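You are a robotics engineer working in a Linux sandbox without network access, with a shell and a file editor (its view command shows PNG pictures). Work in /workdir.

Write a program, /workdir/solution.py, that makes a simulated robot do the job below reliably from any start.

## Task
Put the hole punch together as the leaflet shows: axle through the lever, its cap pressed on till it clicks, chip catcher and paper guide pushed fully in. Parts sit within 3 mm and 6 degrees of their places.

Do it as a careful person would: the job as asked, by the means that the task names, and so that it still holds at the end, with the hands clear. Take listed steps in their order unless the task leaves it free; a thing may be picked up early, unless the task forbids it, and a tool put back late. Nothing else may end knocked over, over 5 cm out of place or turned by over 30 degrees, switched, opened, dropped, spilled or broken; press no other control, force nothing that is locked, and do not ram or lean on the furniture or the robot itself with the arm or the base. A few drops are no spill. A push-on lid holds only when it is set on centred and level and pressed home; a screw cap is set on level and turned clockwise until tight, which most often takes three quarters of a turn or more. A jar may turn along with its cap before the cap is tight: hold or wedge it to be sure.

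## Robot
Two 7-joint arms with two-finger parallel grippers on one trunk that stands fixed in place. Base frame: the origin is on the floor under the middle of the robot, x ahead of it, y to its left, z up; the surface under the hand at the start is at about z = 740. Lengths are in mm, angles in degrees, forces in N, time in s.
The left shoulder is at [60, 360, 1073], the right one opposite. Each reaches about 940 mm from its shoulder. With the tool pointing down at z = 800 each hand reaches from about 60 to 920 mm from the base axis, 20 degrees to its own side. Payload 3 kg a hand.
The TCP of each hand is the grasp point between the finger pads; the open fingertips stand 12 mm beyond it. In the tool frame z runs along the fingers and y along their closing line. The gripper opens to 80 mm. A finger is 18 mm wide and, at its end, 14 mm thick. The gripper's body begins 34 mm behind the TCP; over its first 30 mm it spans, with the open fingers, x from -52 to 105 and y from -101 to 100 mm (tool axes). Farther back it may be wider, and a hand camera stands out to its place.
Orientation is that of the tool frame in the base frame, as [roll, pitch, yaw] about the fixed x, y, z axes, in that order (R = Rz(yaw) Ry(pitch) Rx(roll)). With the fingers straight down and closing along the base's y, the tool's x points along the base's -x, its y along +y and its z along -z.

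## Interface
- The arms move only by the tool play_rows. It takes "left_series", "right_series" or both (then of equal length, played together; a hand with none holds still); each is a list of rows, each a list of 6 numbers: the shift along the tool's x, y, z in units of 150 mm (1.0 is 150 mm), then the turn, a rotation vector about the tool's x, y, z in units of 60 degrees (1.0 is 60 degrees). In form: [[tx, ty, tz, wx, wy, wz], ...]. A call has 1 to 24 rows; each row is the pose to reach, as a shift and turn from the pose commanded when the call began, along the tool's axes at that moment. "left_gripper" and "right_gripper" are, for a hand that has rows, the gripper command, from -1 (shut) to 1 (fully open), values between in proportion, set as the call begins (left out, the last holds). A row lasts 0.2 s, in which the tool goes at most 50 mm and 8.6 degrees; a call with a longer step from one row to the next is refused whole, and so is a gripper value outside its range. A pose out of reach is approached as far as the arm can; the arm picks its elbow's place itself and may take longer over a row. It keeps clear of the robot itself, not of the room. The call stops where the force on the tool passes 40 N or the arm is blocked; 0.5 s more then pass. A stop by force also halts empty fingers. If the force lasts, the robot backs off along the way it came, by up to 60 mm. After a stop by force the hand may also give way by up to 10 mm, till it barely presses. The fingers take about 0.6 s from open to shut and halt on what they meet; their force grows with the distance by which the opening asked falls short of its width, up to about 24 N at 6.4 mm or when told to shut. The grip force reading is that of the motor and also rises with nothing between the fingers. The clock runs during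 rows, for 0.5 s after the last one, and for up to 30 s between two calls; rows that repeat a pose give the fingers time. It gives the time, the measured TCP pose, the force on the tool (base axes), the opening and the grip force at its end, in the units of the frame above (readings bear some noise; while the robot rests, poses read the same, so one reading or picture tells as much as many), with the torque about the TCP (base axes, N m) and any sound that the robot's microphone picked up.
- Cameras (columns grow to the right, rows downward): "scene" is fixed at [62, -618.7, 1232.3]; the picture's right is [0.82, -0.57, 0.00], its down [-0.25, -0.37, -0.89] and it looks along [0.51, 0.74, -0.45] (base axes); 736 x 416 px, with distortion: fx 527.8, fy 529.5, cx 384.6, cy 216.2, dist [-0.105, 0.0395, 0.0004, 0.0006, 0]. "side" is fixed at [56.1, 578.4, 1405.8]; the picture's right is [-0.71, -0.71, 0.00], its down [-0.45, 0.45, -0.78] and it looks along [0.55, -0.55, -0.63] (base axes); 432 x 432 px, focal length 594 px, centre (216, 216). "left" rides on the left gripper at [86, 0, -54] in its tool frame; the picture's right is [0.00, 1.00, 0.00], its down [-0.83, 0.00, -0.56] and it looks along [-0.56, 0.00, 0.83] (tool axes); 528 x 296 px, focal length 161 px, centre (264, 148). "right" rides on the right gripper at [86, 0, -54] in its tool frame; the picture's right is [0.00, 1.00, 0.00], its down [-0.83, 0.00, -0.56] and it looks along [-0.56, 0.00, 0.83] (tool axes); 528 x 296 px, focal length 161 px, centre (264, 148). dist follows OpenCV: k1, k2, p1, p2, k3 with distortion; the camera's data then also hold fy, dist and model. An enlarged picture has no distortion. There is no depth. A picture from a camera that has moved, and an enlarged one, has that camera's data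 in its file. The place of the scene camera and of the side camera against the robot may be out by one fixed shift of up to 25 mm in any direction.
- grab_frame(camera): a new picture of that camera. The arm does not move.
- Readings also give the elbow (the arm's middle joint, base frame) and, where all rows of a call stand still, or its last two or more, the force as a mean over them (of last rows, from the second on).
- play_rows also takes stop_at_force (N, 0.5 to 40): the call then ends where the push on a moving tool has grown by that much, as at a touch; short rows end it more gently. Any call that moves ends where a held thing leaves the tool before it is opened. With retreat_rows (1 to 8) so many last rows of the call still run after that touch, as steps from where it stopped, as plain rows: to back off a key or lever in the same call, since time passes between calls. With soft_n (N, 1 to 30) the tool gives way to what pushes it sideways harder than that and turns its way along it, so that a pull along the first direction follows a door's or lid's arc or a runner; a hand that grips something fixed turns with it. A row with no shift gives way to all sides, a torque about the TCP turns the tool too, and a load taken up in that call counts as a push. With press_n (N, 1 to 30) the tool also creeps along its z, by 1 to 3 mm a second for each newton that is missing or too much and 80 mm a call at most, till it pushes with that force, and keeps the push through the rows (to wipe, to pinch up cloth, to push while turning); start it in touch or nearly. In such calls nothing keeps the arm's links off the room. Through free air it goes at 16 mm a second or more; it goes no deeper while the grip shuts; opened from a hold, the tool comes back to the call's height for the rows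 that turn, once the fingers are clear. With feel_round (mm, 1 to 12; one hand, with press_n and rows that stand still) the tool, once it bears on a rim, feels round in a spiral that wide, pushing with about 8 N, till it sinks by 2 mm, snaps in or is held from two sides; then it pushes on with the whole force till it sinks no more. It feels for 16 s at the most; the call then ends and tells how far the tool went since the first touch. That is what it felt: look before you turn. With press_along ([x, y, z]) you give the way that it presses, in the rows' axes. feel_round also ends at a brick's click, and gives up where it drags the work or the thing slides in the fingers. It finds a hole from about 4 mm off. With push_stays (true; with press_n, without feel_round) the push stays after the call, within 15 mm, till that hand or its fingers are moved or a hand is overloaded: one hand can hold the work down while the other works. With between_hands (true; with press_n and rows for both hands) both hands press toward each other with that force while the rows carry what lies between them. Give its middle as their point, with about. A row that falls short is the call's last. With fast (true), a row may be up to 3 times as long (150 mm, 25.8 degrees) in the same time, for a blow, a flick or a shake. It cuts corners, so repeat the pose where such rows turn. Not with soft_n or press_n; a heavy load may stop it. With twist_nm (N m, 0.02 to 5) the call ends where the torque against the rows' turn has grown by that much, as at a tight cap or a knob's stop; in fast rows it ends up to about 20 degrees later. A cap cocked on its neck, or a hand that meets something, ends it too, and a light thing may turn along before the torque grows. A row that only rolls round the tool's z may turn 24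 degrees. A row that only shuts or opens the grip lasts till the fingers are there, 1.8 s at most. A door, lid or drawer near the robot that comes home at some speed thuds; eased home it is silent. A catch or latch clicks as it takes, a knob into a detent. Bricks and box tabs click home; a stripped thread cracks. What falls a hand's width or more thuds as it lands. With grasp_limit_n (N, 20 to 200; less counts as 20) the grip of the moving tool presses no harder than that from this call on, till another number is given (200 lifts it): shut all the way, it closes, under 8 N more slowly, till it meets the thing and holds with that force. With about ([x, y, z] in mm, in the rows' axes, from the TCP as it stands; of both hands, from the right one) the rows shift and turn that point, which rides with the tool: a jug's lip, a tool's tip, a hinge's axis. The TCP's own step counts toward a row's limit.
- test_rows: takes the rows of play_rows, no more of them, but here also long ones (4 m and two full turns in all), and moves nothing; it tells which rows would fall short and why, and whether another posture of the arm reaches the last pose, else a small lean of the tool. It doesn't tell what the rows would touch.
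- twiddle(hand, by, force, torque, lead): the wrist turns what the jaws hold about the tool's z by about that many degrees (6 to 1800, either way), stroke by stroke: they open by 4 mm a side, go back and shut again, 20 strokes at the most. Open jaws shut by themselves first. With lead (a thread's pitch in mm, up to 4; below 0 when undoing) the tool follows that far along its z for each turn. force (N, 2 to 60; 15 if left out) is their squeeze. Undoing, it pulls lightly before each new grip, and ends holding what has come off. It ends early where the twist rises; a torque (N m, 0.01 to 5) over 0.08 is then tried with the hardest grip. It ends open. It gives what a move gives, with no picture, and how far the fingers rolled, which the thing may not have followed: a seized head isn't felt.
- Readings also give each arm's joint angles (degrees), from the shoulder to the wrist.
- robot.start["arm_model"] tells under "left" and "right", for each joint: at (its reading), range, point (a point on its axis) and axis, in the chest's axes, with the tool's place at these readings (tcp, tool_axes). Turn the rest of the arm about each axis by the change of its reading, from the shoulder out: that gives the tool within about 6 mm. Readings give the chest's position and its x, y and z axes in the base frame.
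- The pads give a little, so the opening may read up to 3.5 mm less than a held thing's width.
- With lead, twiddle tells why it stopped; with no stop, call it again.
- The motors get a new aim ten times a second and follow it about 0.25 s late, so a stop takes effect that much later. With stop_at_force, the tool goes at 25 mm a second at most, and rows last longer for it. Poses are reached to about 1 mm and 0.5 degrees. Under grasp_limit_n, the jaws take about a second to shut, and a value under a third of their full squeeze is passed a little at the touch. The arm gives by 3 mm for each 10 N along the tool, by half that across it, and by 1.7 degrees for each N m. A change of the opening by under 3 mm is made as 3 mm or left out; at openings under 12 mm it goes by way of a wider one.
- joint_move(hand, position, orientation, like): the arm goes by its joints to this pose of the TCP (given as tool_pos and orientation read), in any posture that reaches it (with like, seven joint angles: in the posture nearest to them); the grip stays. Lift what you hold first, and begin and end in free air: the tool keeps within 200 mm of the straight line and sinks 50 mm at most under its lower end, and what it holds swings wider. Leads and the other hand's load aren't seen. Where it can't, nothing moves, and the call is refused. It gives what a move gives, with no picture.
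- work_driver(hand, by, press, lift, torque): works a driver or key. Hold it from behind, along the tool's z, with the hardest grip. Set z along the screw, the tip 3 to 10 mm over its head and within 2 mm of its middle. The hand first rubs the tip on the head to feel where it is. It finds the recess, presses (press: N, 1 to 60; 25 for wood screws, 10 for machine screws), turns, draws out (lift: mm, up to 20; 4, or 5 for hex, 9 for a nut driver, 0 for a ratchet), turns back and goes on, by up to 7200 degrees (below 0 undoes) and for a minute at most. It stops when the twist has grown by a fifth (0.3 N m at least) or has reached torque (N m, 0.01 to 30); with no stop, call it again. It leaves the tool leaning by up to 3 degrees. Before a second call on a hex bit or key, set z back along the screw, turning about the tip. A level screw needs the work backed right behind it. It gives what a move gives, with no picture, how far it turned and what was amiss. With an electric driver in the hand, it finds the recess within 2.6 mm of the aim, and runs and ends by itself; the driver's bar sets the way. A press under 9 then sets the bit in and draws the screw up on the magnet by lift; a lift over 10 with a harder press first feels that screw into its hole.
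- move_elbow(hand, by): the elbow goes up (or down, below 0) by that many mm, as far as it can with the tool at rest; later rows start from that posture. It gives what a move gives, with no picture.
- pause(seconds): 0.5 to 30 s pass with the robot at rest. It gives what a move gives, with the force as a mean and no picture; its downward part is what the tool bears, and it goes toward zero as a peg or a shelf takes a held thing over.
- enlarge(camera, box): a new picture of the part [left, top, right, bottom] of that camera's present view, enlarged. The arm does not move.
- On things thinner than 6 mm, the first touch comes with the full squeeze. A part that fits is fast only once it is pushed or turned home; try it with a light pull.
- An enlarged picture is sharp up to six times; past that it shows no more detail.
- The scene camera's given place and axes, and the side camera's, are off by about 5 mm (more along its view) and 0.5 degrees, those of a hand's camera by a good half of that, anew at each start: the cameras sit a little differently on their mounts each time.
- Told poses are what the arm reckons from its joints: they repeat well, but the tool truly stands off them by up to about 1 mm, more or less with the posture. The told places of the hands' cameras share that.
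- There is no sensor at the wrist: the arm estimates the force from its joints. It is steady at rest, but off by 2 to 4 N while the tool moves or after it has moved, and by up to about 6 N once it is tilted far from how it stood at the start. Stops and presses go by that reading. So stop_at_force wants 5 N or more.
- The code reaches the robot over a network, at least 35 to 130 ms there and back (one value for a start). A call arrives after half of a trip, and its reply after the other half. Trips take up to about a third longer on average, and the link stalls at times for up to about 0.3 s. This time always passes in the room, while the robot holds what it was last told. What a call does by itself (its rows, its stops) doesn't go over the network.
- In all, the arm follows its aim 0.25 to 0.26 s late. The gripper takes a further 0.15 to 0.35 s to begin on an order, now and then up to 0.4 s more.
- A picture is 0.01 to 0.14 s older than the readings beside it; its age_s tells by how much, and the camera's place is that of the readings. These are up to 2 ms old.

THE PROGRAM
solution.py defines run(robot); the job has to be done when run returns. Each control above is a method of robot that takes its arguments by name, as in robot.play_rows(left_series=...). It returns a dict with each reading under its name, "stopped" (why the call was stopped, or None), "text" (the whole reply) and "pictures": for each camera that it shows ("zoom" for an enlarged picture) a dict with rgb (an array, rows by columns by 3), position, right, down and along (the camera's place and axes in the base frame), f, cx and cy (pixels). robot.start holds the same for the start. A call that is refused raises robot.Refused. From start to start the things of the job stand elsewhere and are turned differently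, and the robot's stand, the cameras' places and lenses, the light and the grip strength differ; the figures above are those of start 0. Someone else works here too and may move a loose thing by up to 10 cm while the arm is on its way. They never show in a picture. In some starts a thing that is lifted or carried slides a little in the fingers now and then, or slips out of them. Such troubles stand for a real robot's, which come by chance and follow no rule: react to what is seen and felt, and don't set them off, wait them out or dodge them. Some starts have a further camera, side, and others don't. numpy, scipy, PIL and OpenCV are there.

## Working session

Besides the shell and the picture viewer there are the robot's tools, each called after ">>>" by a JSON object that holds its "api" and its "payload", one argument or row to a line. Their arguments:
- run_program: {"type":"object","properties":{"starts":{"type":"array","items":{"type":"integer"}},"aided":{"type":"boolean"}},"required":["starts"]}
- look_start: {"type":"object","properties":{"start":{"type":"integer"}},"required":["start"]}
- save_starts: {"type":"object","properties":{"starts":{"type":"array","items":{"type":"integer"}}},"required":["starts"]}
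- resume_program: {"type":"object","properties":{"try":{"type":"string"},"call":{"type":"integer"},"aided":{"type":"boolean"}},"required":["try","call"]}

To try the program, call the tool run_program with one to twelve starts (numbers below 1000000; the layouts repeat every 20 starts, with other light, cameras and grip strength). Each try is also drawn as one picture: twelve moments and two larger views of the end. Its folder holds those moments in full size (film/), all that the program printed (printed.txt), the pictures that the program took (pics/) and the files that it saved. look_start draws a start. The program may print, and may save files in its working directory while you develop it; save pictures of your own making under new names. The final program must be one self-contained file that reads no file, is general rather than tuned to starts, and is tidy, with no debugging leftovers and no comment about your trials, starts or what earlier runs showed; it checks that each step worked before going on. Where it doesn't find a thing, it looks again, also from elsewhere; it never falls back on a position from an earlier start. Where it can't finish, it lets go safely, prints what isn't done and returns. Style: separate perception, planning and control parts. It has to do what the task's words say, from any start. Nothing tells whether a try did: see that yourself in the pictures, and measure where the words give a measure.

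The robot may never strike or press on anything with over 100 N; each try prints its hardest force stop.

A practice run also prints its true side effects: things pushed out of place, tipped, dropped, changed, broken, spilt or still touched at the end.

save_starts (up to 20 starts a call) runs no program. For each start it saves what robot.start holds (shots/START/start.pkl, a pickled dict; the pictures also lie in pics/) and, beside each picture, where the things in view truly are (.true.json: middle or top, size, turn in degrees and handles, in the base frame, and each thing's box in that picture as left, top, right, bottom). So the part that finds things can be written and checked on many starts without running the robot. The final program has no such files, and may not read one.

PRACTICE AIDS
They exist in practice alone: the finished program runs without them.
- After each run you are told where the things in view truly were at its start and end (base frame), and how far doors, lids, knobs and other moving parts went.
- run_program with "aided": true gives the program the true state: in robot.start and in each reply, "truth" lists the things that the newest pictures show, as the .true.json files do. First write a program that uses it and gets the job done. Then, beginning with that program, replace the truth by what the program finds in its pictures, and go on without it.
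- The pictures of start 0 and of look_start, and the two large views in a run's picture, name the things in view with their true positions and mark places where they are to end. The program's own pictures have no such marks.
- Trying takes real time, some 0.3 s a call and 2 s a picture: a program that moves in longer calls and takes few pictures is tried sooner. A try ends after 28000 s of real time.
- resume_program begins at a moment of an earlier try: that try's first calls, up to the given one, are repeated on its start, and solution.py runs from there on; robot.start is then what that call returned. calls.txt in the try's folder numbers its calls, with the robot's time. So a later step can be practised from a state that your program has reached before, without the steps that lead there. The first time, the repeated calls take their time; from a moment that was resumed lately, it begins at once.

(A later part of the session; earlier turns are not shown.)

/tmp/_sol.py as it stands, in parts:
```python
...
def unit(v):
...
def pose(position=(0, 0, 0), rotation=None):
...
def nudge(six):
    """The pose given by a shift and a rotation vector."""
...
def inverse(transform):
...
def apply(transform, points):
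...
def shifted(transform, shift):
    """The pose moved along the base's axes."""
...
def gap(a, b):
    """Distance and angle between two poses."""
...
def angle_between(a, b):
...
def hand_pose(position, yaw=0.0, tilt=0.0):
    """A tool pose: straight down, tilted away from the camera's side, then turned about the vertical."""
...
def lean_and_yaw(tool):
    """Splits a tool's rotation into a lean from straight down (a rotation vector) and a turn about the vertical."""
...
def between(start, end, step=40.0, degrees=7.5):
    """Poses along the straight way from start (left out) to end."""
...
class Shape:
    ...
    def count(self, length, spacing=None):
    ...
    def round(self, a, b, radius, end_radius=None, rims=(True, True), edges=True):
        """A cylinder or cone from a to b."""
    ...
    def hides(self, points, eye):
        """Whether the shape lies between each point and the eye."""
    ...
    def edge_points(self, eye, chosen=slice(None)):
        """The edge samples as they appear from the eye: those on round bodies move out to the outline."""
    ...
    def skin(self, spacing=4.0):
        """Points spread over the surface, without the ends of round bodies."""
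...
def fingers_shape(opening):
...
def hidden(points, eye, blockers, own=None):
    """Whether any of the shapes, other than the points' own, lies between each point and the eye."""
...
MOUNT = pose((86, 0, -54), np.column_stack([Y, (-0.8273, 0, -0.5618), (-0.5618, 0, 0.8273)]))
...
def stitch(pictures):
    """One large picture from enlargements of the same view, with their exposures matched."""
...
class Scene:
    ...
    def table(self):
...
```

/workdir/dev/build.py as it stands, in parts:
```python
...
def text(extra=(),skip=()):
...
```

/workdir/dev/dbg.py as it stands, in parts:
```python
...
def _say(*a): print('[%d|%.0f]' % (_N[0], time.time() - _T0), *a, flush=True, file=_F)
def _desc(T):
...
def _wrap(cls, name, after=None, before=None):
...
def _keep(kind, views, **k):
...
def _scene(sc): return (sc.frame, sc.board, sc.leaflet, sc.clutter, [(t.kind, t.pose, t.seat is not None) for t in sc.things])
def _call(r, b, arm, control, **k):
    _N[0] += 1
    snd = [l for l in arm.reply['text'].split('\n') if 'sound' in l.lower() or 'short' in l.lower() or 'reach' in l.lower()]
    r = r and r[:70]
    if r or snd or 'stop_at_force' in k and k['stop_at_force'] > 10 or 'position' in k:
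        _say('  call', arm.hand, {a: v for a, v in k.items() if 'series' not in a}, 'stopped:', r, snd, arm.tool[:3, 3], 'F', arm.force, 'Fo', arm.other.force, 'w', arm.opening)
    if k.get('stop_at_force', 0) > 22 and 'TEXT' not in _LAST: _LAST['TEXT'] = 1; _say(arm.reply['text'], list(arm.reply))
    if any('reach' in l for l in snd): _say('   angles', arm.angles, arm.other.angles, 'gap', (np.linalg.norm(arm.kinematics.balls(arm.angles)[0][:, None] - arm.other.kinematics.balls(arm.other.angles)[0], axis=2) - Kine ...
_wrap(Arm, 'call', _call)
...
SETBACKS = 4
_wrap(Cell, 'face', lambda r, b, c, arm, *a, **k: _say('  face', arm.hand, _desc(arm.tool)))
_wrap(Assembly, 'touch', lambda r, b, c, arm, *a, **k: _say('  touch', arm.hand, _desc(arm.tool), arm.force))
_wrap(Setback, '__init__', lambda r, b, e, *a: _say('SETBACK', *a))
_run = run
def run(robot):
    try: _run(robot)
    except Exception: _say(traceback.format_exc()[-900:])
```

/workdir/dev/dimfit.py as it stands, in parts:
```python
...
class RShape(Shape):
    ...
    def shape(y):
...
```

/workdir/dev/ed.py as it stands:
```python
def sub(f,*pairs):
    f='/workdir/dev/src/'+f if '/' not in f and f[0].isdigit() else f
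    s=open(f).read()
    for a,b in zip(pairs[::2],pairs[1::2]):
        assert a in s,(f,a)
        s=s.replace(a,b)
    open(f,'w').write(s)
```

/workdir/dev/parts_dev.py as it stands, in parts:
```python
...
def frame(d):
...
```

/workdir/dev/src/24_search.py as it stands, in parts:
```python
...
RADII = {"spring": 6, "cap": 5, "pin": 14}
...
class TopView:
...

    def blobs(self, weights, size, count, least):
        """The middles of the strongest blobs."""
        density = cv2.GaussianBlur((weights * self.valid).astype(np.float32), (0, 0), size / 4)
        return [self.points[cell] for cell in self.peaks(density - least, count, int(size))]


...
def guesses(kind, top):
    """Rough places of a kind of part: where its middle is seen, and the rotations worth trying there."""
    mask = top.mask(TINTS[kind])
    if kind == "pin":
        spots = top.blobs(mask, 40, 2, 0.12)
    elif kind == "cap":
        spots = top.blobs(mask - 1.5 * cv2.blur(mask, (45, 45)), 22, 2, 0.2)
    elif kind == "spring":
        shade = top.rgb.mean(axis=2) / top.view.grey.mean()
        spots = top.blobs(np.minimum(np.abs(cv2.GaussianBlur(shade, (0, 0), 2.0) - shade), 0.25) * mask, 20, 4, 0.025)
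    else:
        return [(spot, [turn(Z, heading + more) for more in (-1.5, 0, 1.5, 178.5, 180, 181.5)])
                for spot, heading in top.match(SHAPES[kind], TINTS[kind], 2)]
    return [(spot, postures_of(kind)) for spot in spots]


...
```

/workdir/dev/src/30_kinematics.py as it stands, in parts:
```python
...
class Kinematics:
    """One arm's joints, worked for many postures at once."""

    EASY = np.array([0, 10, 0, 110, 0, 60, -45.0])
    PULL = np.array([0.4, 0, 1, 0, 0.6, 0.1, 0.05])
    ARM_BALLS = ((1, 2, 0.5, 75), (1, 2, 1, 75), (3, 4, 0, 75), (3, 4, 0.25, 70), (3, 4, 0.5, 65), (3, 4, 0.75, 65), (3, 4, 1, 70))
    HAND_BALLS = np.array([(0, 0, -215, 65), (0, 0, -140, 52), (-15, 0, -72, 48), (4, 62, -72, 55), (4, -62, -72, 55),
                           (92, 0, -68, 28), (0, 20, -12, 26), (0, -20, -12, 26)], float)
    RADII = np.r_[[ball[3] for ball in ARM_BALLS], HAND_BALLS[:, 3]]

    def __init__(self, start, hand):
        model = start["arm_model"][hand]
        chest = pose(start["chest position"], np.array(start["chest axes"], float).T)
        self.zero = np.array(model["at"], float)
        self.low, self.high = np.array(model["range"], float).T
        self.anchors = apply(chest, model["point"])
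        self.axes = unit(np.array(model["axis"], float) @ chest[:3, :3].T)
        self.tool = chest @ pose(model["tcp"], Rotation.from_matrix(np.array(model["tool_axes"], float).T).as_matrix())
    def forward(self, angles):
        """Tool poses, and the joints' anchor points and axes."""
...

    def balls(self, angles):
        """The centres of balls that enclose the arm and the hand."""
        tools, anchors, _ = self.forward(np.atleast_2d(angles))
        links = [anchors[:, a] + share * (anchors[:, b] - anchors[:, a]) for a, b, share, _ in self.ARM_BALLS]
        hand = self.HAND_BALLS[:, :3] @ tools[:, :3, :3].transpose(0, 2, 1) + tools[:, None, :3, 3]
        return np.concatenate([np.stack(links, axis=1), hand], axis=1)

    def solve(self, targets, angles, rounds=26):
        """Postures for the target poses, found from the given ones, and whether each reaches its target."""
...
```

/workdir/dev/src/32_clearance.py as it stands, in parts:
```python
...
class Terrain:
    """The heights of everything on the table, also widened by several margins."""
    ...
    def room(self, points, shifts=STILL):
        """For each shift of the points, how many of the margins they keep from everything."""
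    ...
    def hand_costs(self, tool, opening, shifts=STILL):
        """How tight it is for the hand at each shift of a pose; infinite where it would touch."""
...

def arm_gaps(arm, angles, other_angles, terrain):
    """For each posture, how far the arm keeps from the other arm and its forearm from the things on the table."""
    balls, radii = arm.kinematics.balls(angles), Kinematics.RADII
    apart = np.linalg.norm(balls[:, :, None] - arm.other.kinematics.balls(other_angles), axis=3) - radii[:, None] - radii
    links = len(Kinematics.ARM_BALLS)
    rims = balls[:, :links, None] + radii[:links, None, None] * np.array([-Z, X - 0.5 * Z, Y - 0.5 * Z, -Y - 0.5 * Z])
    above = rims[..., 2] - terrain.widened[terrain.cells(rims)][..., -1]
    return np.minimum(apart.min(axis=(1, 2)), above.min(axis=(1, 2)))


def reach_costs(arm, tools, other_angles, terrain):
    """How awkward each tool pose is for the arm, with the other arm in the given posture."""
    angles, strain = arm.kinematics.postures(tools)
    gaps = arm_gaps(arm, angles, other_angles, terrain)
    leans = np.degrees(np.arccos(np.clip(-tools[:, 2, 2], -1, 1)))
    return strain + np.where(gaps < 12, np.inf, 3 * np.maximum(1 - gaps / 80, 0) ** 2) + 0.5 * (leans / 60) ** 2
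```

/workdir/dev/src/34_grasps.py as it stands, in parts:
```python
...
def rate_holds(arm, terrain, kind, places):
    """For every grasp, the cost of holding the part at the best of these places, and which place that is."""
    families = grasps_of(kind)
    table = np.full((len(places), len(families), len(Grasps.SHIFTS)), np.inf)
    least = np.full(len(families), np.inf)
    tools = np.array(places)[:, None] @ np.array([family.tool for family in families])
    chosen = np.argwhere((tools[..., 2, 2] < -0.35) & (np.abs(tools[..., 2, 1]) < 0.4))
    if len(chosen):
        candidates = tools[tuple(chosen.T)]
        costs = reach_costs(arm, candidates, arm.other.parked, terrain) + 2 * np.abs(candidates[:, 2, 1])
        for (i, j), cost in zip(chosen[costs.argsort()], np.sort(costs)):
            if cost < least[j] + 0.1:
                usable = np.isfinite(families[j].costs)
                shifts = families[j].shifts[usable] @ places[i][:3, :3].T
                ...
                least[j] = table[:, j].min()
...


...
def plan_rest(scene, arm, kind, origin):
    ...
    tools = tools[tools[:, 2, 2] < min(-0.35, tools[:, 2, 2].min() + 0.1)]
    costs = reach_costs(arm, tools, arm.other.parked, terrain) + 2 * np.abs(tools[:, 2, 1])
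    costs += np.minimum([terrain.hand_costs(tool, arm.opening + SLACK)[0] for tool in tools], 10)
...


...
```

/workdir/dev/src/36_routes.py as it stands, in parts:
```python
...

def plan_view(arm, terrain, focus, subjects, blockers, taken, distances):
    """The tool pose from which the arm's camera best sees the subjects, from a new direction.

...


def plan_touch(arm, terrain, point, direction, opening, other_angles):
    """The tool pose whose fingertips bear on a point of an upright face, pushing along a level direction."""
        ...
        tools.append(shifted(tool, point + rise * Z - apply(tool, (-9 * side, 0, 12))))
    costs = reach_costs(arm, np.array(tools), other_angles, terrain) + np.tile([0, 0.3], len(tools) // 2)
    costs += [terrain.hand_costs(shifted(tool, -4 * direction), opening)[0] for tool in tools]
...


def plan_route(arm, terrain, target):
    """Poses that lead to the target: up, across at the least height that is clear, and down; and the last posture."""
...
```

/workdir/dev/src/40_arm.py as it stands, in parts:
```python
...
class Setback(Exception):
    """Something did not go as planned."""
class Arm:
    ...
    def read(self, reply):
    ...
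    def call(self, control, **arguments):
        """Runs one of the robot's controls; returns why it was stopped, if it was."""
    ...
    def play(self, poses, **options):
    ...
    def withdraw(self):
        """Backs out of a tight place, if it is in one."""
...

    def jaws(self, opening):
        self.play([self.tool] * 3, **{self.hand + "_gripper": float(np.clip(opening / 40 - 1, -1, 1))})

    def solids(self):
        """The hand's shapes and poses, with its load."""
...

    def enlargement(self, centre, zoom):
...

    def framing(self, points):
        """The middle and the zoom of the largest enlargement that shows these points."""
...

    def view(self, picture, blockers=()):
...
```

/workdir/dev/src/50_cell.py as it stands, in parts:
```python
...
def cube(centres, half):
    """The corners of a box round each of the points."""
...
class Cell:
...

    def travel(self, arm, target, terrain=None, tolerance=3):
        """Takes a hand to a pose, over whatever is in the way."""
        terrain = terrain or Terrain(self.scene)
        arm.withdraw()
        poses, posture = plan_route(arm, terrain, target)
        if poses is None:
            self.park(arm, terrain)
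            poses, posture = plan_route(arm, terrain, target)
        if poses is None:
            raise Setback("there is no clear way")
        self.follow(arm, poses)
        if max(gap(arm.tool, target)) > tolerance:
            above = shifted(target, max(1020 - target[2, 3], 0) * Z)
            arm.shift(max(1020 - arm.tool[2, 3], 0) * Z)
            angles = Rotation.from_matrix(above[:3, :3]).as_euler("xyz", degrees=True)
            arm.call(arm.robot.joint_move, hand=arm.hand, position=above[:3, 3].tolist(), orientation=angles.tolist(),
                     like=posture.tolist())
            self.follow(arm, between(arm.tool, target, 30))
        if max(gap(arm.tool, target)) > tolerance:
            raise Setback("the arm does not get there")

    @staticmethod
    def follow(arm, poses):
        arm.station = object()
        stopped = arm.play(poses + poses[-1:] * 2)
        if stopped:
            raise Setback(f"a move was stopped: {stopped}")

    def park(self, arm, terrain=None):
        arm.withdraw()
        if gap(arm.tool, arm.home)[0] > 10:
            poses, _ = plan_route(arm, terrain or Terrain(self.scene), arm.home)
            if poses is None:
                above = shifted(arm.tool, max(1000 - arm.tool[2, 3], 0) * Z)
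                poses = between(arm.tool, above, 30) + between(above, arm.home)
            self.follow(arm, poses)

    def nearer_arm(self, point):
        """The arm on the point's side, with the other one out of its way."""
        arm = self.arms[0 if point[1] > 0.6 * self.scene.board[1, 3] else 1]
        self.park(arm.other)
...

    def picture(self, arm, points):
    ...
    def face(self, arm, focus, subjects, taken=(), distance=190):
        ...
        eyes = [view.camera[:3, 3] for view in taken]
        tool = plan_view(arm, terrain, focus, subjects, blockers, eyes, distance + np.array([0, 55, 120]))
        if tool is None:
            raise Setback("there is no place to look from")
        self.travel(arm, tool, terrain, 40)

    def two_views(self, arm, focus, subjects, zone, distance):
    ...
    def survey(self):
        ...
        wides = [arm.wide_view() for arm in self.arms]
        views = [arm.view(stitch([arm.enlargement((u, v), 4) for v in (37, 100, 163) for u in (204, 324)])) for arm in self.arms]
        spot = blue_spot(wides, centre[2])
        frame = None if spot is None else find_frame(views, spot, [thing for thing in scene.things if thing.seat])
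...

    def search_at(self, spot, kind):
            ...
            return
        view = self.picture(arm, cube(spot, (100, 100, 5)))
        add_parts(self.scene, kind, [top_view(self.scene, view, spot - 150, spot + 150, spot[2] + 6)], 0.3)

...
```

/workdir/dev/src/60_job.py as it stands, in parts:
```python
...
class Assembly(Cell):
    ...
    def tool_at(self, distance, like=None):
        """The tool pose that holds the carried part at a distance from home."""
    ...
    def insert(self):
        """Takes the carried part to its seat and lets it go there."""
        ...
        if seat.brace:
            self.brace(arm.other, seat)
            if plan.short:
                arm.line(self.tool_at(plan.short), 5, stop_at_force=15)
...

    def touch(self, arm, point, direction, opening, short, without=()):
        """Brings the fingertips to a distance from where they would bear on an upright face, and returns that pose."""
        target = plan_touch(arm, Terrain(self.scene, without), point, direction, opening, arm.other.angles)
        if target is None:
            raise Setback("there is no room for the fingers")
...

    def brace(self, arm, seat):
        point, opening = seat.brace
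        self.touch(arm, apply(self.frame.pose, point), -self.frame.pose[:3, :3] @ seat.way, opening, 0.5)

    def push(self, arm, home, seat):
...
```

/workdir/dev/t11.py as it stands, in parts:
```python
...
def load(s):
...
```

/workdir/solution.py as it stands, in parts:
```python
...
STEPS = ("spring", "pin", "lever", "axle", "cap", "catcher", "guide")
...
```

```bash
cd /workdir/dev; cp -r src src_bak3; cat > /tmp/e1.py <<'EOF'
import sys; sys.path.insert(0,'/workdir/dev')
from ed import sub
sub('30_kinematics.py',
'''    RADII = np.r_[[ball[3] for ball in ARM_BALLS], HAND_BALLS[:, 3]]
''','',
'''    def balls(self, angles):
        """The centres of balls that enclose the arm and the hand."""
        tools, anchors, _ = self.forward(np.atleast_2d(angles))
        links = [anchors[:, a] + share * (anchors[:, b] - anchors[:, a]) for a, b, share, _ in self.ARM_BALLS]
        hand = self.HAND_BALLS[:, :3] @ tools[:, :3, :3].transpose(0, 2, 1) + tools[:, None, :3, 3]
        return np.concatenate([np.stack(links, axis=1), hand], axis=1)
''','''    def balls(self, angles, load=None):
        """The centres (for each posture) and the radii of balls that enclose the arm, the hand and its load."""
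        tools, anchors, _ = self.forward(np.atleast_2d(angles))
        links = [anchors[:, a] + share * (anchors[:, b] - anchors[:, a]) for a, b, share, _ in self.ARM_BALLS]
        hand = self.HAND_BALLS
        if load:
            hand = np.vstack([hand, np.insert(apply(load.pose, load.shape.skin(25.0)), 3, 0, axis=1)])
        centres = hand[:, :3] @ tools[:, :3, :3].transpose(0, 2, 1) + tools[:, None, :3, 3]
        radii = np.r_[[ball[3] for ball in self.ARM_BALLS], hand[:, 3]]
        return np.concatenate([np.stack(links, axis=1), centres], axis=1), radii
''')
sub('32_clearance.py',
'''    """For each posture, how far the arm keeps from the other arm and its forearm from the things on the table."""
    balls, radii = arm.kinematics.balls(angles), Kinematics.RADII
    apart = np.linalg.norm(balls[:, :, None] - arm.other.kinematics.balls(other_angles), axis=3) - radii[:, None] - radii
''','''    """For each posture, how far the arm keeps from the other arm's postures and its forearm from the things."""
    balls, radii = arm.kinematics.balls(angles, arm.load)
    others, other_radii = arm.other.kinematics.balls(other_angles, arm.other.load)
    apart = np.linalg.norm(balls[:, :, None] - others.reshape(-1, 3), axis=3)
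    apart -= radii[:, None] + np.tile(other_radii, len(others))
''',
'''def reach_costs(arm, tools, other_angles, terrain):
    """How awkward each tool pose is for the arm, with the other arm in the given posture."""
''','''def reach_costs(arm, tools, other_angles, terrain, least_gap=12):
    """How awkward each tool pose is for the arm, with the other arm in the given postures."""
''',
'''    return strain + np.where(gaps < 12, np.inf, 3 * np.maximum(1 - gaps / 80, 0) ** 2) + 0.5 * (leans / 60) ** 2
''','''    crowding = np.where(gaps < least_gap, np.inf, 3 * np.maximum(1 - gaps / (least_gap + 70), 0) ** 2)
    return strain + crowding + 0.5 * (leans / 60) ** 2
''')
s=open('/workdir/dev/src/36_routes.py').read()
s=s[:s.index('def plan_view')]+'''def plan_views(arm, terrain, focus, subjects, blockers, taken, distances):
    """The tool poses from which the arm's camera sees the subjects from a new direction, the best first.

    A subject is a shape, its pose, and how far beyond its edge nearest to the focus the others count. `taken` are
    earlier camera places.
    """
    tools = []
    for yaw, elevation, distance in itertools.product(range(0, 360, 20), (20, 35, 50, 65, 82), distances):
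        tool = hand_pose((0, 0, 0), yaw, 48 - elevation)
        tools.append(shifted(tool, focus - apply(tool @ MOUNT, distance * unit((0, -0.14, 1)))))
    tools = np.array(tools)
    wrists, other_wrist = tools[:, :3] @ WRIST, arm.other.tool[:3] @ WRIST
    crossing = np.maximum(1 - arm.side * (wrists[:, 1] - other_wrist[1]) / 200, 0)
    costs = 0.6 * reach_costs(arm, tools, arm.other.angles, terrain, 35) + crossing ** 2
    for i in np.flatnonzero(np.isfinite(costs)):
        eye = apply(tools[i], MOUNT[:3, 3])
        costs[i] += terrain.hand_costs(shifted(tools[i], -15 * Z), arm.opening)[0]
        costs[i] += 0.6 * np.log(np.linalg.norm(eye - focus))
        for old in taken:
            costs[i] -= 0.8 * np.log(0.1 + np.sin(np.radians(angle_between(eye - focus, old - focus))) ** 2)
        for subject in subjects if np.isfinite(costs[i]) else ():
            costs[i] -= np.log(0.01 + visibility(eye, focus, blockers, *subject))
    return tools[costs.argsort()[:np.isfinite(costs).sum()]]


def visibility(eye, focus, blockers, shape, place, radius):
    """The share of a shape's edges near the focus that is seen from the eye."""
    apart = np.linalg.norm(apply(place, shape.points) - focus, axis=1)
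    near = np.flatnonzero(apart < apart.min() + radius)
    near, local = near[::len(near) // 90 + 1], apply(inverse(place), eye)
    points = shape.edge_points(local, near)
    seen = ~shape.hides(points, local) & ~hidden(apply(place, points), eye, blockers, shape)
    return np.mean(seen * np.linalg.norm(np.cross(shape.tangents[near], unit(points - local)), axis=1))


'''+s[s.index('def plan_touch'):s.index('def plan_route')]+'''def plan_route(arm, terrain, target, margin=25):
    """Poses that lead to the target: up, across at the least height that is clear, and down; None if there are none.

    The way keeps the margin from the other arm, or as much as its ends do, if need be by a bend to the arm's side.
    """
    goal = arm.kinematics.postures(target[None])[0][0]
    margin = min(margin, arm_gaps(arm, np.array([arm.angles, goal]), arm.other.angles, terrain).min() - 3)
    (lean, yaw), (last_lean, last_yaw) = lean_and_yaw(arm.tool), lean_and_yaw(target)
    swung = [lean_and_yaw(tool)[1] for tool in arm.kinematics.forward(np.linspace(arm.angles, goal, 12))[0]]
    last_yaw += 360 * round((np.unwrap([yaw] + swung, period=360)[-1] - last_yaw) / 360)
    start, end = arm.tool[:3, 3], target[:3, 3]
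    outline = [terrain.PALM, fingers_shape(round(arm.opening)).skin(5.0)]
    outline = np.vstack(outline + ([apply(arm.load.pose, arm.load.shape.skin(7.0))] if arm.load else []))
    heights = np.arange(min(start[2], end[2]), 1250, 20)
    for bend, height in sorted(itertools.product((0, 70, 160), heights), key=sum):
        first, last = (np.r_[point[:2], max(point[2], height)] for point in (start, end))
        steps = max((np.linalg.norm(end - start) + np.pi * bend) / (34 if arm.load else 45),
                    (abs(last_yaw - yaw) + np.linalg.norm(last_lean - lean)) / 7)
        way = [pose(first + t * (last - first) + np.sin(np.pi * t) * bend * arm.side * Y)
               @ nudge(np.r_[0, 0, 0, lean + t * (last_lean - lean)]) @ hand_pose((0, 0, 0), yaw + t * (last_yaw - yaw))
               for t in np.linspace(0, 1, int(steps) + 2)]
        if any(terrain.room(apply(tool, outline) - 10 * Z)[0] < len(terrain.MARGINS) for tool in way):
            continue
        poses = between(arm.tool, way[0], 30) + way[1:] + between(way[-1], target, 30)
        angles, reached = arm.kinematics.solve(np.array(poses), np.linspace(arm.angles, goal, len(poses)), 25)
        if reached.mean() > 0.85 and arm_gaps(arm, angles, arm.other.angles, terrain).min() > margin:
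            return poses
    return None
'''
s=s.replace('''def plan_views(''','''WRIST = np.array([0, 0, -215, 1.0])


def plan_views(''')
open('/workdir/dev/src/36_routes.py','w').write(s)
s=open('/workdir/dev/src/50_cell.py').read()
s=s[:s.index('    def travel(')]+'''    def travel(self, arm, target, terrain=None, tolerance=3):
        """Takes a hand to a pose, over whatever is in the way; failing that, from a fresh start at its home."""
        terrain = terrain or Terrain(self.scene)
        arm.withdraw()
        for attempt in range(2):
            if attempt:
                self.park(arm, terrain)
            poses = plan_route(arm, terrain, target)
            if poses:
                self.follow(arm, poses)
                if max(gap(arm.tool, target)) < tolerance:
                    return
        raise Setback("the arm does not get there")

    @staticmethod
    def follow(arm, poses, **options):
        arm.station = object()
        stopped = arm.play(poses + poses[-1:] * 2, **options)
        if stopped:
            raise Setback(f"a move was stopped: {stopped}")

    def park(self, arm, terrain=None, yielding=False):
        """Takes a hand home; the other one makes way first if it must and is free to."""
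        arm.withdraw()
        if gap(arm.tool, arm.home)[0] > 10:
            terrain, other = terrain or Terrain(self.scene), arm.other
            poses = plan_route(arm, terrain, arm.home)
            if poses is None and not (yielding or other.load or other.way_out is not None):
                self.park(other, terrain, True)
                poses = plan_route(arm, terrain, arm.home)
            if poses:
                self.follow(arm, poses)
            else:
                above = shifted(arm.tool, max(950 - arm.tool[2, 3], 0) * Z)
                poses = plan_route(arm, terrain, arm.home, 5) or between(arm.tool, above, 30) + between(above, arm.home)
                self.follow(arm, poses, stop_at_force=12)
        if np.abs(arm.angles - arm.parked).max() > 40:
            arm.straighten()

'''+s[s.index('    def nearer_arm('):]
open('/workdir/dev/src/50_cell.py','w').write(s)
sub('50_cell.py','''        tool = plan_view(arm, terrain, focus, subjects, blockers, eyes, distance + np.array([0, 55, 120]))
        if tool is None:
            raise Setback("there is no place to look from")
        self.travel(arm, tool, terrain, 40)
''','''        tools = plan_views(arm, terrain, focus, subjects, blockers, eyes, distance + np.array([0, 55, 120]))
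        arm.withdraw()
        for tool in tools[:6]:
            poses = plan_route(arm, terrain, tool)
            if poses:
                self.follow(arm, poses)
                distance, angle = gap(arm.tool, tool)
                if distance < 40 and angle < 20:
                    return
                self.park(arm, terrain)
        if not len(tools):
            raise Setback("there is no place to look from")
        self.travel(arm, tools[0], terrain, 40)
''',
'''        views = [arm.view(stitch([arm.enlargement((u, v), 4) for v in (37, 100, 163) for u in (204, 324)])) for arm in self.arms]
''','''        views = [arm.view(arm.mosaic((37, 100, 163))) for arm in self.arms]
''',
'''        view = self.picture(arm, cube(spot, (100, 100, 5)))
''','''        view = arm.view(arm.mosaic((94, 157)), self.scene.solids())
''',
'''spot[2] + 6)], 0.3)''','''spot[2] + 6)], 0.25)''')
sub('40_arm.py','''    def framing(self''','''    def mosaic(self, rows):
        """One sharp picture from a pair of enlargements at each of these rows of the camera's view."""
        return stitch([self.enlargement((column, row), 4) for row in rows for column in (204, 324)])

    def framing(self''',
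'''    def jaws(self''','''    def straighten(self):
        """At home, takes up the usual posture again."""
        angles = Rotation.from_matrix(self.home[:3, :3]).as_euler("xyz", degrees=True)
        self.call(self.robot.joint_move, hand=self.hand, position=self.home[:3, 3].tolist(),
                  orientation=angles.tolist(), like=self.parked.tolist())

    def jaws(self''')
sub('24_search.py','''        spots = top.blobs(mask, 40, 2, 0.12)
''','''        spots = [top.centroid(mask, spot, 42) for spot in top.blobs(mask, 40, 2, 0.12)]
''','''    def blobs(self''','''    def centroid(self, weights, spot, radius):
        weights = weights * (np.linalg.norm(self.points - spot, axis=2) < radius)
        return np.tensordot(weights, self.points) / weights.sum() if weights.any() else spot

    def blobs(self''')
sub('60_job.py','''    def touch(self, arm, point, direction, opening, short, without=()):
        """Brings the fingertips to a distance from where they would bear on an upright face, and returns that pose."""
        target = plan_touch(arm, Terrain(self.scene, without), point, direction, opening, arm.other.angles)
''','''    def touch(self, arm, point, direction, opening, short, without=(), other_goal=None):
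        """Brings the fingertips to a distance from where they would bear on an upright face, and returns that pose."""
        other = arm.other
        goals = np.array([other.tool, other.tool if other_goal is None else other_goal])
        postures, _ = other.kinematics.solve(goals, other.angles)
        target = plan_touch(arm, Terrain(self.scene, without), point, direction, opening, postures)
''','''    def brace(self, arm, seat):
        point, opening = seat.brace
        self.touch(arm, apply(self.frame.pose, point), -self.frame.pose[:3, :3] @ seat.way, opening, 0.5)
''','''    def brace(self, arm, seat, other_goal=None):
        point, opening = seat.brace
        against = -self.frame.pose[:3, :3] @ seat.way
        self.touch(arm, apply(self.frame.pose, point), against, opening, 0.5, other_goal=other_goal)
''','''            self.brace(arm.other, seat)
            if plan.short:''','''            self.brace(arm.other, seat, self.tool_at(plan.short))
            if plan.short:''')
sub('/workdir/dev/dbg.py',"""(np.linalg.norm(arm.kinematics.balls(arm.angles)[0][:, None] - arm.other.kinematics.balls(arm.other.angles)[0], axis=2) - Kinematics.RADII[:, None] - Kinematics.RADII).min())""","_gap(arm))",
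"def _call(","""def _gap(arm):
    a, r = arm.kinematics.balls(arm.angles); b, q = arm.other.kinematics.balls(arm.other.angles)
    return round((np.linalg.norm(a[0][:, None] - b[0], axis=2) - r[:, None] - q).min())
def _post(arm): return 'q%s d%s gap %s' % (np.round(arm.angles).astype(int), np.round(arm.angles - arm.kinematics.postures(arm.tool[None])[0][0]).astype(int)[[2, 4, 6]], _gap(arm))
def _call(""",
"_say('  face', arm.hand, _desc(arm.tool))","_say('  face', arm.hand, _desc(arm.tool), _post(arm))",
"_say('  touch', arm.hand, _desc(arm.tool), arm.force))","""_say('  touch', arm.hand, _desc(arm.tool), arm.force, _post(arm)))
_wrap(Arm, 'straighten', None, lambda arm: _say('  straighten', arm.hand, _post(arm)))
_wrap(None, 'plan_route', lambda r, b, arm, te, t, *a: r is None and _say('  NOROUTE', arm.hand, _desc(arm.tool), '->', _desc(t), _post(arm)))
_wrap(None, 'add_parts', None, lambda sc, kind, tops, *a: (a or kind == 'lever') and _keep('search' if a else 'survey', [t.view for t in tops], part=kind, scene=_scene(sc), level=tops[0].level, low=tops[0].points[0, 0]))""")
EOF
python3 /tmp/e1.py; grep -n "RADII\|plan_route\|plan_view" src/*.py t11.py t15.py; export OMP_NUM_THREADS=1 OPENBLAS_NUM_THREADS=1; (time python3 mock.py 22) 2>&1 | tail -50
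```

```text
src/24_search.py:8:RADII = {"spring": 6, "cap": 5, "pin": 14}
src/24_search.py:183:        found += [identify(scene, kind, [top.view], spot, rotations, RADII.get(kind, 18)) for spot, rotations in guesses(kind, top)]
src/36_routes.py:10:def plan_views(arm, terrain, focus, subjects, blockers, taken, distances):
src/36_routes.py:57:def plan_route(arm, terrain, target, margin=25):
src/50_cell.py:27:            poses = plan_route(arm, terrain, target)
src/50_cell.py:46:            poses = plan_route(arm, terrain, arm.home)
src/50_cell.py:49:                poses = plan_route(arm, terrain, arm.home)
src/50_cell.py:54:                poses = plan_route(arm, terrain, arm.home, 5) or between(arm.tool, above, 30) + between(above, arm.home)
src/50_cell.py:76:        tools = plan_views(arm, terrain, focus, subjects, blockers, eyes, distance + np.array([0, 55, 120]))
src/50_cell.py:79:            poses = plan_route(arm, terrain, tool)
Setback: there is no room for the fingers.
Setback: there is no room for the fingers.
Setback: there is no room for the fingers.
Setback: there is no room for the fingers.
Not done: axle, cap, catcher, guide
[8|6] plan spring right 0.6 [590 132 765] lean11@-90 yaw90 -> [646  -4 810] lean11@18 yaw-162 g[17.75  0.    0.  ] short 0
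[44|14] plan spring left 0.8 [670 131 767] lean11@-90 yaw90 -> [644  76 812] lean11@-18 yaw162 g[19.75  0.    1.  ] short 0
[79|19] plan pin right 2.8 [442  43 756] lean50@-28 yaw152 -> [638  73 821] lean45@18 yaw18 g[47.1  0.   8. ] short 0
[122|23] plan pin left 2.4 [426 -38 756] lean40@58 yaw-122 -> [638  -4 819] lean45@-0 yaw-0 g[45.1  0.   8. ] short 0
[165|28] plan lever left 0.5 [659 239 772] lean1@24 yaw-90 -> [621  36 839] lean0@0 yaw0 g[66.22  0.   11.6 ] short 0
[207|32] plan axle right 2.1 [ 705 -212  770] lean18@-3 yaw90 -> [688 -39 830] lean0@90 yaw90 g[146.2   0.    3. ] short 0
[234|33] SETBACK there is no room for the fingers
[259|38] plan axle right 1.9 [ 703 -212  775] lean18@-3 yaw90 -> [688 -39 835] lean0@90 yaw90 g[146.2   0.    8. ] short 0
[286|39] SETBACK there is no room for the fingers
[309|44] plan axle right 1.2 [360  34 754] lean2@-90 yaw90 -> [688 -39 831] lean0@90 yaw90 g[146.2   0.    4. ] short 0
[337|45] SETBACK there is no room for the fingers
[360|49] plan axle right 1.2 [360  34 754] lean2@-90 yaw90 -> [688 -39 831] lean0@90 yaw90 g[146.2   0.    4. ] short 0
[388|51] SETBACK there is no room for the fingers


real	0m51.294s
user	0m50.969s
sys	0m0.276s
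```

```bash
cd /workdir/dev; cat > /tmp/e2.py <<'EOF'
import sys; sys.path.insert(0,'/workdir/dev')
from ed import sub
sub('32_clearance.py',
'''def arm_gaps(arm, angles, other_angles, terrain):
    """For each posture, how far the arm keeps from the other arm's postures and its forearm from the things."""
    balls, radii = arm.kinematics.balls(angles, arm.load)
    others, other_radii = arm.other.kinematics.balls(other_angles, arm.other.load)
''','''def arm_gaps(arm, angles, other_balls, terrain):
    """For each posture, how far the arm keeps from the other arm's balls and its forearm from the things."""
    (balls, radii), (others, other_radii) = arm.kinematics.balls(angles, arm.load), other_balls
''','''def reach_costs(arm, tools, other_angles, terrain, least_gap=12):
    """How awkward each tool pose is for the arm, with the other arm in the given postures."""
''','''def reach_costs(arm, tools, terrain, other_balls=None, least_gap=12):
    """How awkward each tool pose is for the arm; the other arm is parked unless its balls are given."""
''','''arm_gaps(arm, angles, other_angles, terrain)
    leans''','''arm_gaps(arm, angles, other_balls or arm.other.kinematics.balls(arm.other.parked), terrain)
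    leans''')
sub('34_grasps.py','reach_costs(arm, candidates, arm.other.parked, terrain)','reach_costs(arm, candidates, terrain)','reach_costs(arm, tools, arm.other.parked, terrain)','reach_costs(arm, tools, terrain)')
sub('36_routes.py','reach_costs(arm, tools, arm.other.angles, terrain, 35)','reach_costs(arm, tools, terrain, arm.other.balls(), 35)',
'opening, other_angles):','opening, other_balls):','reach_costs(arm, np.array(tools), other_angles, terrain)','reach_costs(arm, np.array(tools), terrain, other_balls)',
'goal]), arm.other.angles, terrain)','goal]), arm.other.balls(), terrain)','arm_gaps(arm, angles, arm.other.angles, terrain)','arm_gaps(arm, angles, arm.other.balls(), terrain)')
sub('40_arm.py','''    def solids(self):''','''    def balls(self):
        return self.kinematics.balls(self.angles, self.load)

    def solids(self):''')
sub('60_job.py','''        postures, _ = other.kinematics.solve(goals, other.angles)
        target = plan_touch(arm, Terrain(self.scene, without), point, direction, opening, postures)''','''        other_balls = other.kinematics.balls(other.kinematics.solve(goals, other.angles)[0])
        target = plan_touch(arm, Terrain(self.scene, without), point, direction, opening, other_balls)''')
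EOF
python3 /tmp/e2.py; export OMP_NUM_THREADS=1 OPENBLAS_NUM_THREADS=1; python3 mock.py 22 2>&1 | tail -n +6 & python3 mock.py 35 2>&1 >/tmp/m35.txt; wait; cat /tmp/m35.txt
```

```text
[207|32] plan axle right 2.1 [ 705 -212  770] lean18@-3 yaw90 -> [688 -39 830] lean0@90 yaw90 g[146.2   0.    3. ] short 0
[237|33]   touch left [687 111 833] lean30@-90 yaw-90 [0. 0. 0.] q[   0   40   19  103   31   34 -100] d[ 5 -5  3] gap 179
[253|36] plan cap left 0.9 [ 583 -218  764] lean1@180 yaw180 -> [687 109 829] lean0@-90 yaw-90 g[12.4  0.   2. ] short 0
[277|37]   touch right [688 -54 833] lean30@90 yaw90 [0. 0. 0.] q[  4  43  21  99  27  33 -94] d[ 5 -6  3] gap 91
[294|40] plan catcher right 1.3 [ 456 -195  764] lean4@165 yaw81 -> [646 -78 768] lean0@90 yaw90 g[123.   0.  16.] short 45
[325|42]   touch left [636 112 766] lean40@-90 yaw90 [0. 0. 0.] q[ -5  45  25 110  51  29  56] d[ 9 -8  4] gap 132
[341|44]   touch left [636 112 766] lean40@-90 yaw90 [0. 0. 0.] q[ -5  45  24 110  52  29  56] d[ 9 -8  4] gap 507
[344|44]   touch right [ 646 -103  772] lean30@90 yaw90 [0. 0. 0.] q[  -3   44   25  110   30   24 -104] d[  7 -10   6] gap 138
[361|47] plan guide left 1.0 [445 336 771] lean1@74 yaw-28 -> [587 155 775] lean0@-90 yaw-90 g[137.4   0.   23. ] short 0
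[391|48]   touch right [586 -41 764] lean50@90 yaw-90 [0. 0. 0.] q[-28  63  53 118  26  10  67] d[ 33 -53  30] gap 165

[8|5] plan spring left 0.6 [541 245 765] lean11@162 yaw-18 -> [646 175 810] lean11@-0 yaw180 g[17.75  0.    0.  ] short 0
[42|12] plan spring left 0.6 [608 272 765] lean11@162 yaw-18 -> [646  95 810] lean11@-0 yaw180 g[17.75  0.    0.  ] short 0
[77|16] plan pin left 2.3 [ 618 -190  756] lean15@-93 yaw-93 -> [639  90 819] lean68@36 yaw-144 g[45.1  0.   8. ] short 0
[114|21] plan pin left 4.0 [642 236 765] lean41@-69 yaw111 -> [638 180 817] lean56@-36 yaw-36 g[43.1  0.   9. ] short 0
[152|25] plan lever left 0.6 [648 380 764] lean12@176 yaw-178 -> [621 135 843] lean0@-0 yaw-0 g[67.12  0.   15.98] short 0
[196|29] plan axle right 1.2 [ 705 -114  768] lean0@-90 yaw90 -> [688  61 829] lean0@90 yaw90 g[146.2   0.    2. ] short 0
[226|31]   touch left [688 211 830] lean40@-90 yaw-90 [0. 0. 0.] q[ -10   39   18  106   44   43 -121] d[ 5 -4  2] gap 191
[242|34] plan cap left 0.9 [ 575 -120  764] lean1@-1 yaw-1 -> [688 209 829] lean0@-90 yaw-90 g[12.4  0.   2. ] short 0
[264|35]   touch right [688  45 833] lean30@90 yaw90 [0. 0. 0.] q[ 12  50  21  89  21  32 -82] d[ 5 -7  4] gap 91
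[281|38] plan catcher right 1.2 [484 -30 768] lean27@149 yaw-32 -> [646  38 771] lean30@90 yaw-90 g[129.   0.  19.] short 22
[312|40]   touch left [637 211 764] lean50@-90 yaw90 [0. 0. 0.] q[-13  44  19 111  60  44  40] d[ 7 -5  2] gap 144
[328|42]   touch left [637 211 764] lean50@-90 yaw90 [0. 0. 0.] q[-13  44  18 111  60  45  40] d[ 7 -5  2] gap 604
[331|42]   touch right [646  21 775] lean20@90 yaw90 [0. 0. 0.] q[ 16  49  17  97  11  26 -73] d[ 5 -8  5] gap 121
[349|45] plan guide left 1.0 [418 282 759] lean4@30 yaw58 -> [587 254 769] lean0@-90 yaw-90 g[137.4   0.   17. ] short 0
[380|46]   touch right [586  59 766] lean40@90 yaw-90 [0. 0. 0.] q[  3  53  36 107  42  12  73] d[ 13 -19  11] gap 146
```

```bash
cd /workdir/dev; python3 - <<'EOF'
import pickle
for s in range(20):
    st=pickle.load(open(f'../shots/{s}/start.pkl','rb')); print(s,st['left_tool_pos'],end='; ')
EOF
python3 - <<'EOF'
import sys; sys.path.insert(0,'/workdir/dev')
from ed import sub
sub('/workdir/dev/dbg.py','''def run(robot):
    try''','''def run(robot):
    _say('cwd', os.getcwd(), robot.start['left_tool_pos'])
    if '_setup' in globals(): _setup(robot)
    try''')
EOF
cat > mk.py <<'EOF'
# python3 mk.py 'START:code' ...  -> builds the debug solution with per-start setup code
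import sys,pickle,build
L=['def _setup(robot):','    global STEPS, SETBACKS','    p = np.array(robot.start["left_tool_pos"])']
for a in sys.argv[1:]:
    s,code=a.split(':',1)
    p=pickle.load(open(f'../shots/{s}/start.pkl','rb'))['left_tool_pos']
    L.append(f'    if np.abs(p - {list(p)}).max() < 1.5: {code}')
open('/tmp/setup.py','w').write('\n'.join(L)+'\n')
open('../solution.py','w').write(build.text(['dbg.py','/tmp/setup.py']))
EOF
O='STEPS = STEPS[5:] + STEPS[:5]'; python3 mk.py "11:$O" "1:$O"; tail -5 ../solution.py
```

```text
0 [651.6, 206.7, 1031.4]; 1 [491.5, 156.9, 1050.7]; 2 [452.3, 252.1, 1094.0]; 3 [620.2, 147.3, 1103.7]; 4 [621.8, 246.3, 1056.2]; 5 [520.0, 194.4, 1013.3]; 6 [514.1, 295.8, 1005.8]; 7 [564.5, 355.8, 1090.5]; 8 [587.9, 333.4, 1011.6]; 9 [546.7, 260.2, 1102.2]; 10 [503.6, 246.9, 1107.0]; 11 [482.8, 177.5, 1100.6]; 12 [590.2, 197.1, 1021.6]; 13 [524.2, 246.3, 1009.9]; 14 [507.7, 313.8, 1069.3]; 15 [443.6, 297.1, 1040.2]; 16 [602.3, 298.7, 1050.2]; 17 [511.0, 180.5, 1064.3]; 18 [565.7, 175.0, 1096.8]; 19 [549.5, 270.8, 1067.0]; def _setup(robot):
    global STEPS, SETBACKS
    p = np.array(robot.start["left_tool_pos"])
    if np.abs(p - [482.8, 177.5, 1100.6]).max() < 1.5: STEPS = STEPS[5:] + STEPS[:5]
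    if np.abs(p - [491.5, 156.9, 1050.7]).max() < 1.5: STEPS = STEPS[5:] + STEPS[:5]
```

>>> {"api": "run_program", "payload": {
  "starts": [2,17,11,1]
}}

```text
start 2: the program ran to its end; ended at 1199 s after 610 calls; force stops 1, the hardest at 48 N; side effects: hp base is still touched; hp spring2 is still touched; picture: runs/015_start2/film.png
truly, at the start (base frame, mm): return spring middle [670.0, 130.0, 758.0], turned -89.0 degrees; punch pin middle [463.0, 33.0, 750.0], turned -117.0 degrees; return spring middle [590.0, 133.0, 758.0], turned 90.0 degrees; punch pin middle [435.0, -23.0, 746.0], turned -50.0 degrees; punch lever middle [660.0, 236.0, 771.0], turned -180.0 degrees; lever axle middle [704.0, -142.0, 766.0], turned -180.0 degrees; chip catcher middle [464.0, -140.0, 760.0], turned -100.0 degrees; paper guide middle [504.0, 306.0, 762.0], turned -28.0 degrees; axle cap middle [579.0, -219.0, 761.0], turned 146.0 degrees; punch frame middle [630.0, 35.0, 795.0], turned -90.0 degrees; punch kit board middle [600.0, 35.0, 754.0], turned -90.0 degrees; hole punch leaflet middle [887.0, -3.0, 873.0], turned -95.0 degrees; teal t-shirt middle [562.0, 477.0, 784.0], its own corners (two of the hem, then the upper outer ends) [[570.0, 383.0, 743.0], [544.0, 487.0, 742.0], [691.0, 396.0, 752.0], [503.0, 408.0, 741.0]], the middle of its top edge [594.0, 587.0, 744.0], 12% lying open
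truly, at the end (base frame, mm): return spring middle [644.0, 76.0, 803.0], turned -18.0 degrees; punch pin middle [463.0, 33.0, 750.0], turned -117.0 degrees; return spring middle [636.0, -9.0, 821.0], turned 42.0 degrees; punch pin middle [435.0, -23.0, 746.0], turned -50.0 degrees; punch lever middle [660.0, 236.0, 771.0], turned -180.0 degrees; lever axle middle [704.0, -142.0, 766.0], turned -180.0 degrees; chip catcher middle [464.0, -140.0, 760.0], turned -100.0 degrees; paper guide middle [504.0, 306.0, 762.0], turned -28.0 degrees; axle cap middle [579.0, -219.0, 761.0], turned 146.0 degrees; punch frame middle [630.0, 36.0, 795.0], turned -90.0 degrees; punch kit board middle [600.0, 35.0, 754.0], turned -90.0 degrees; hole punch leaflet middle [887.0, -3.0, 873.0], turned -95.0 degrees
truly, parts that move: clipboard clip turns from 0 (shut) to 30 (open) degrees: -0 at the start, -0 to -0 on the way, -0 at the end
Setback: the spring is not on its seat.
Setback: no spring is to be found.
Setback: no spring is to be found.
Setback: the spring does not go in.
Not done: spring, pin, pin, lever, axle, cap, catcher, guide

start 17: the program ran to its end; ended at 779 s after 375 calls; force stops 0; side effects: none; picture: runs/015_start17/film.png
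truly, at the start (base frame, mm): return spring middle [527.0, 93.0, 758.0], turned 101.0 degrees; punch pin middle [480.0, 104.0, 754.0], turned 40.0 degrees; return spring middle [500.0, 63.0, 758.0], turned -90.0 degrees; punch pin middle [515.0, -207.0, 754.0], turned 53.0 degrees; punch lever middle [665.0, 208.0, 771.0], turned 29.0 degrees; lever axle middle [704.0, -141.0, 766.0], turned -180.0 degrees; chip catcher middle [540.0, -88.0, 761.0], turned -165.0 degrees; paper guide middle [470.0, 235.0, 762.0], turned -43.0 degrees; axle cap middle [579.0, -219.0, 761.0], turned 146.0 degrees; punch frame middle [630.0, 35.0, 795.0], turned -90.0 degrees; punch kit board middle [600.0, 35.0, 754.0], turned -90.0 degrees; teal t-shirt middle [562.0, 477.0, 784.0], its own corners (two of the hem, then the upper outer ends) [[570.0, 383.0, 743.0], [544.0, 487.0, 742.0], [691.0, 397.0, 752.0], [503.0, 408.0, 741.0]], the middle of its top edge [594.0, 587.0, 744.0], 12% lying open
truly, at the end (base frame, mm): return spring middle [658.0, 68.0, 805.0], turned -92.0 degrees; punch pin middle [479.0, 103.0, 753.0], turned 40.0 degrees; return spring middle [645.0, -4.0, 804.0], turned -130.0 degrees; punch pin middle [515.0, -207.0, 754.0], turned 53.0 degrees; punch lever middle [665.0, 208.0, 771.0], turned 29.0 degrees; lever axle middle [704.0, -141.0, 766.0], turned -180.0 degrees; chip catcher middle [540.0, -88.0, 761.0], turned -165.0 degrees; paper guide middle [470.0, 235.0, 762.0], turned -43.0 degrees; axle cap middle [579.0, -219.0, 761.0], turned 146.0 degrees; teal t-shirt middle [562.0, 477.0, 784.0], its own corners (two of the hem, then the upper outer ends) [[570.0, 383.0, 743.0], [544.0, 487.0, 742.0], [691.0, 397.0, 752.0], [503.0, 408.0,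 741.0]], the middle of its top edge [594.0, 587.0, 744.0], 12% lying open; punch kit board middle [600.0, 35.0, 754.0], turned -90.0 degrees; punch frame middle [630.0, 35.0, 795.0], turned -90.0 degrees
truly, parts that move: clipboard clip turns from 0 (shut) to 30 (open) degrees: -0 at the start, -0 to -0 on the way, -0 at the end
Setback: the spring is not on its seat.
Setback: the spring does not go in.
Setback: the spring does not go in.
Setback: the spring is no longer there.
Not done: spring, pin, pin, lever, axle, cap, catcher, guide

start 11: the program ran to its end; ended at 1588 s after 820 calls; force stops 0; side effects: none; picture: runs/015_start11/film.png
truly, at the start (base frame, mm): return spring middle [500.0, 24.0, 758.0], turned 141.0 degrees; punch pin middle [458.0, 120.0, 746.0], turned -5.0 degrees; return spring middle [510.0, -23.0, 758.0], turned 44.0 degrees; punch pin middle [571.0, -115.0, 754.0], turned 78.0 degrees; punch lever middle [680.0, 188.0, 760.0], turned -9.0 degrees; lever axle middle [704.0, -191.0, 766.0], turned -180.0 degrees; chip catcher middle [639.0, -257.0, 761.0], turned 84.0 degrees; paper guide middle [511.0, 182.0, 762.0], turned -169.0 degrees; axle cap middle [579.0, -269.0, 761.0], turned 146.0 degrees; teal t-shirt middle [562.0, 427.0, 784.0], its own corners (two of the hem, then the upper outer ends) [[570.0, 333.0, 743.0], [544.0, 437.0, 742.0], [691.0, 347.0, 752.0], [503.0, 358.0, 741.0]], the middle of its top edge [594.0, 537.0, 744.0], 12% lying open; punch frame middle [630.0, -15.0, 795.0], turned -90.0 degrees; punch kit board middle [600.0, -15.0, 754.0], turned -90.0 degrees
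truly, at the end (base frame, mm): return spring middle [646.0, -52.0, 803.0], turned -93.0 degrees; punch pin middle [458.0, 120.0, 746.0], turned -5.0 degrees; return spring middle [617.0, 5.0, 777.0], turned -53.0 degrees; punch pin middle [571.0, -115.0, 754.0], turned 79.0 degrees; punch lever middle [680.0, 188.0, 760.0], turned -9.0 degrees; lever axle middle [705.0, -191.0, 766.0], turned -180.0 degrees; chip catcher middle [646.0, -24.0, 765.0], turned -89.0 degrees; paper guide middle [587.0, 29.0, 766.0], turned -89.0 degrees; axle cap middle [579.0, -269.0, 761.0], turned 146.0 degrees; punch kit board middle [600.0, -15.0, 754.0], turned -90.0 degrees; punch frame middle [631.0, -12.0, 795.0], turned -89.0 degrees; hole punch leaflet middle [871.0, -121.0, 873.0], turned -89.0 degrees; teal t-shirt middle [562.0, 427.0, 784.0], its own corners (two of the hem, then the upper outer ends) [[570.0, 333.0, 743.0], [544.0, 437.0, 742.0], [691.0, 347.0, 752.0], [503.0, 358.0, 741.0]], the middle of its top edge [594.0, 537.0, 744.0], 12% lying open
truly, parts that move: clipboard clip turns from 0 (shut) to 30 (open) degrees: -0 at the start, -0 to -0 on the way, -0 at the end
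Setback: the spring is not on its seat.
Setback: the spring cannot be gripped.
Setback: no spring is to be found.
Setback: the spring cannot be gripped.
Not done: spring, pin, pin, lever, axle, cap

start 1: the program ran to its end; ended at 441 s after 199 calls; force stops 0; side effects: hp drawer is still touched; picture: runs/015_start1/film.png
truly, at the start (base frame, mm): return spring middle [583.0, 86.0, 758.0], turned 28.0 degrees; punch pin middle [737.0, 137.0, 754.0], turned -91.0 degrees; return spring middle [539.0, 73.0, 758.0], turned 50.0 degrees; punch pin middle [701.0, -182.0, 754.0], turned 180.0 degrees; punch lever middle [710.0, 237.0, 771.0], turned -180.0 degrees; lever axle middle [754.0, -141.0, 766.0], turned -180.0 degrees; chip catcher middle [612.0, -163.0, 761.0], turned -7.0 degrees; paper guide middle [540.0, 327.0, 762.0], turned -152.0 degrees; axle cap middle [629.0, -219.0, 761.0], turned 146.0 degrees; punch kit board middle [650.0, 35.0, 754.0], turned -90.0 degrees; punch frame middle [680.0, 35.0, 795.0], turned -90.0 degrees; teal t-shirt middle [612.0, 477.0, 784.0], its own corners (two of the hem, then the upper outer ends) [[620.0, 383.0, 743.0], [594.0, 487.0, 742.0], [741.0, 397.0, 752.0], [553.0, 408.0, 741.0]], the middle of its top edge [644.0, 587.0, 744.0], 12% lying open
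truly, at the end (base frame, mm): return spring middle [583.0, 86.0, 758.0], turned 28.0 degrees; punch pin middle [737.0, 137.0, 754.0], turned -91.0 degrees; return spring middle [539.0, 73.0, 758.0], turned 50.0 degrees; punch pin middle [689.0, -182.0, 755.0], turned 9.0 degrees; punch lever middle [710.0, 237.0, 771.0], turned -180.0 degrees; lever axle middle [754.0, -141.0, 766.0], turned -180.0 degrees; chip catcher middle [696.0, -109.0, 776.0], turned -91.0 degrees; paper guide middle [540.0, 327.0, 762.0], turned -152.0 degrees; axle cap middle [629.0, -219.0, 761.0], turned 146.0 degrees; punch frame middle [680.0, 35.0, 795.0], turned -90.0 degrees; punch kit board middle [650.0, 35.0, 754.0], turned -90.0 degrees; hole punch leaflet middle [954.0, 39.0, 873.0], turned -95.0 degrees; teal t-shirt middle [612.0, 477.0, 784.0], its own corners (two of the hem, then the upper outer ends) [[620.0, 383.0, 743.0], [594.0, 487.0, 742.0], [741.0, 397.0, 752.0], [553.0, 408.0, 741.0]], the middle of its top edge [644.0, 587.0, 744.0], 12% lying open
Setback: the arm does not get there.
Setback: the arm does not get there.
Setback: the arm does not get there.
Setback: the arm does not get there.
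Not done: catcher, guide, spring, spring, pin, pin, lever, axle, cap
```

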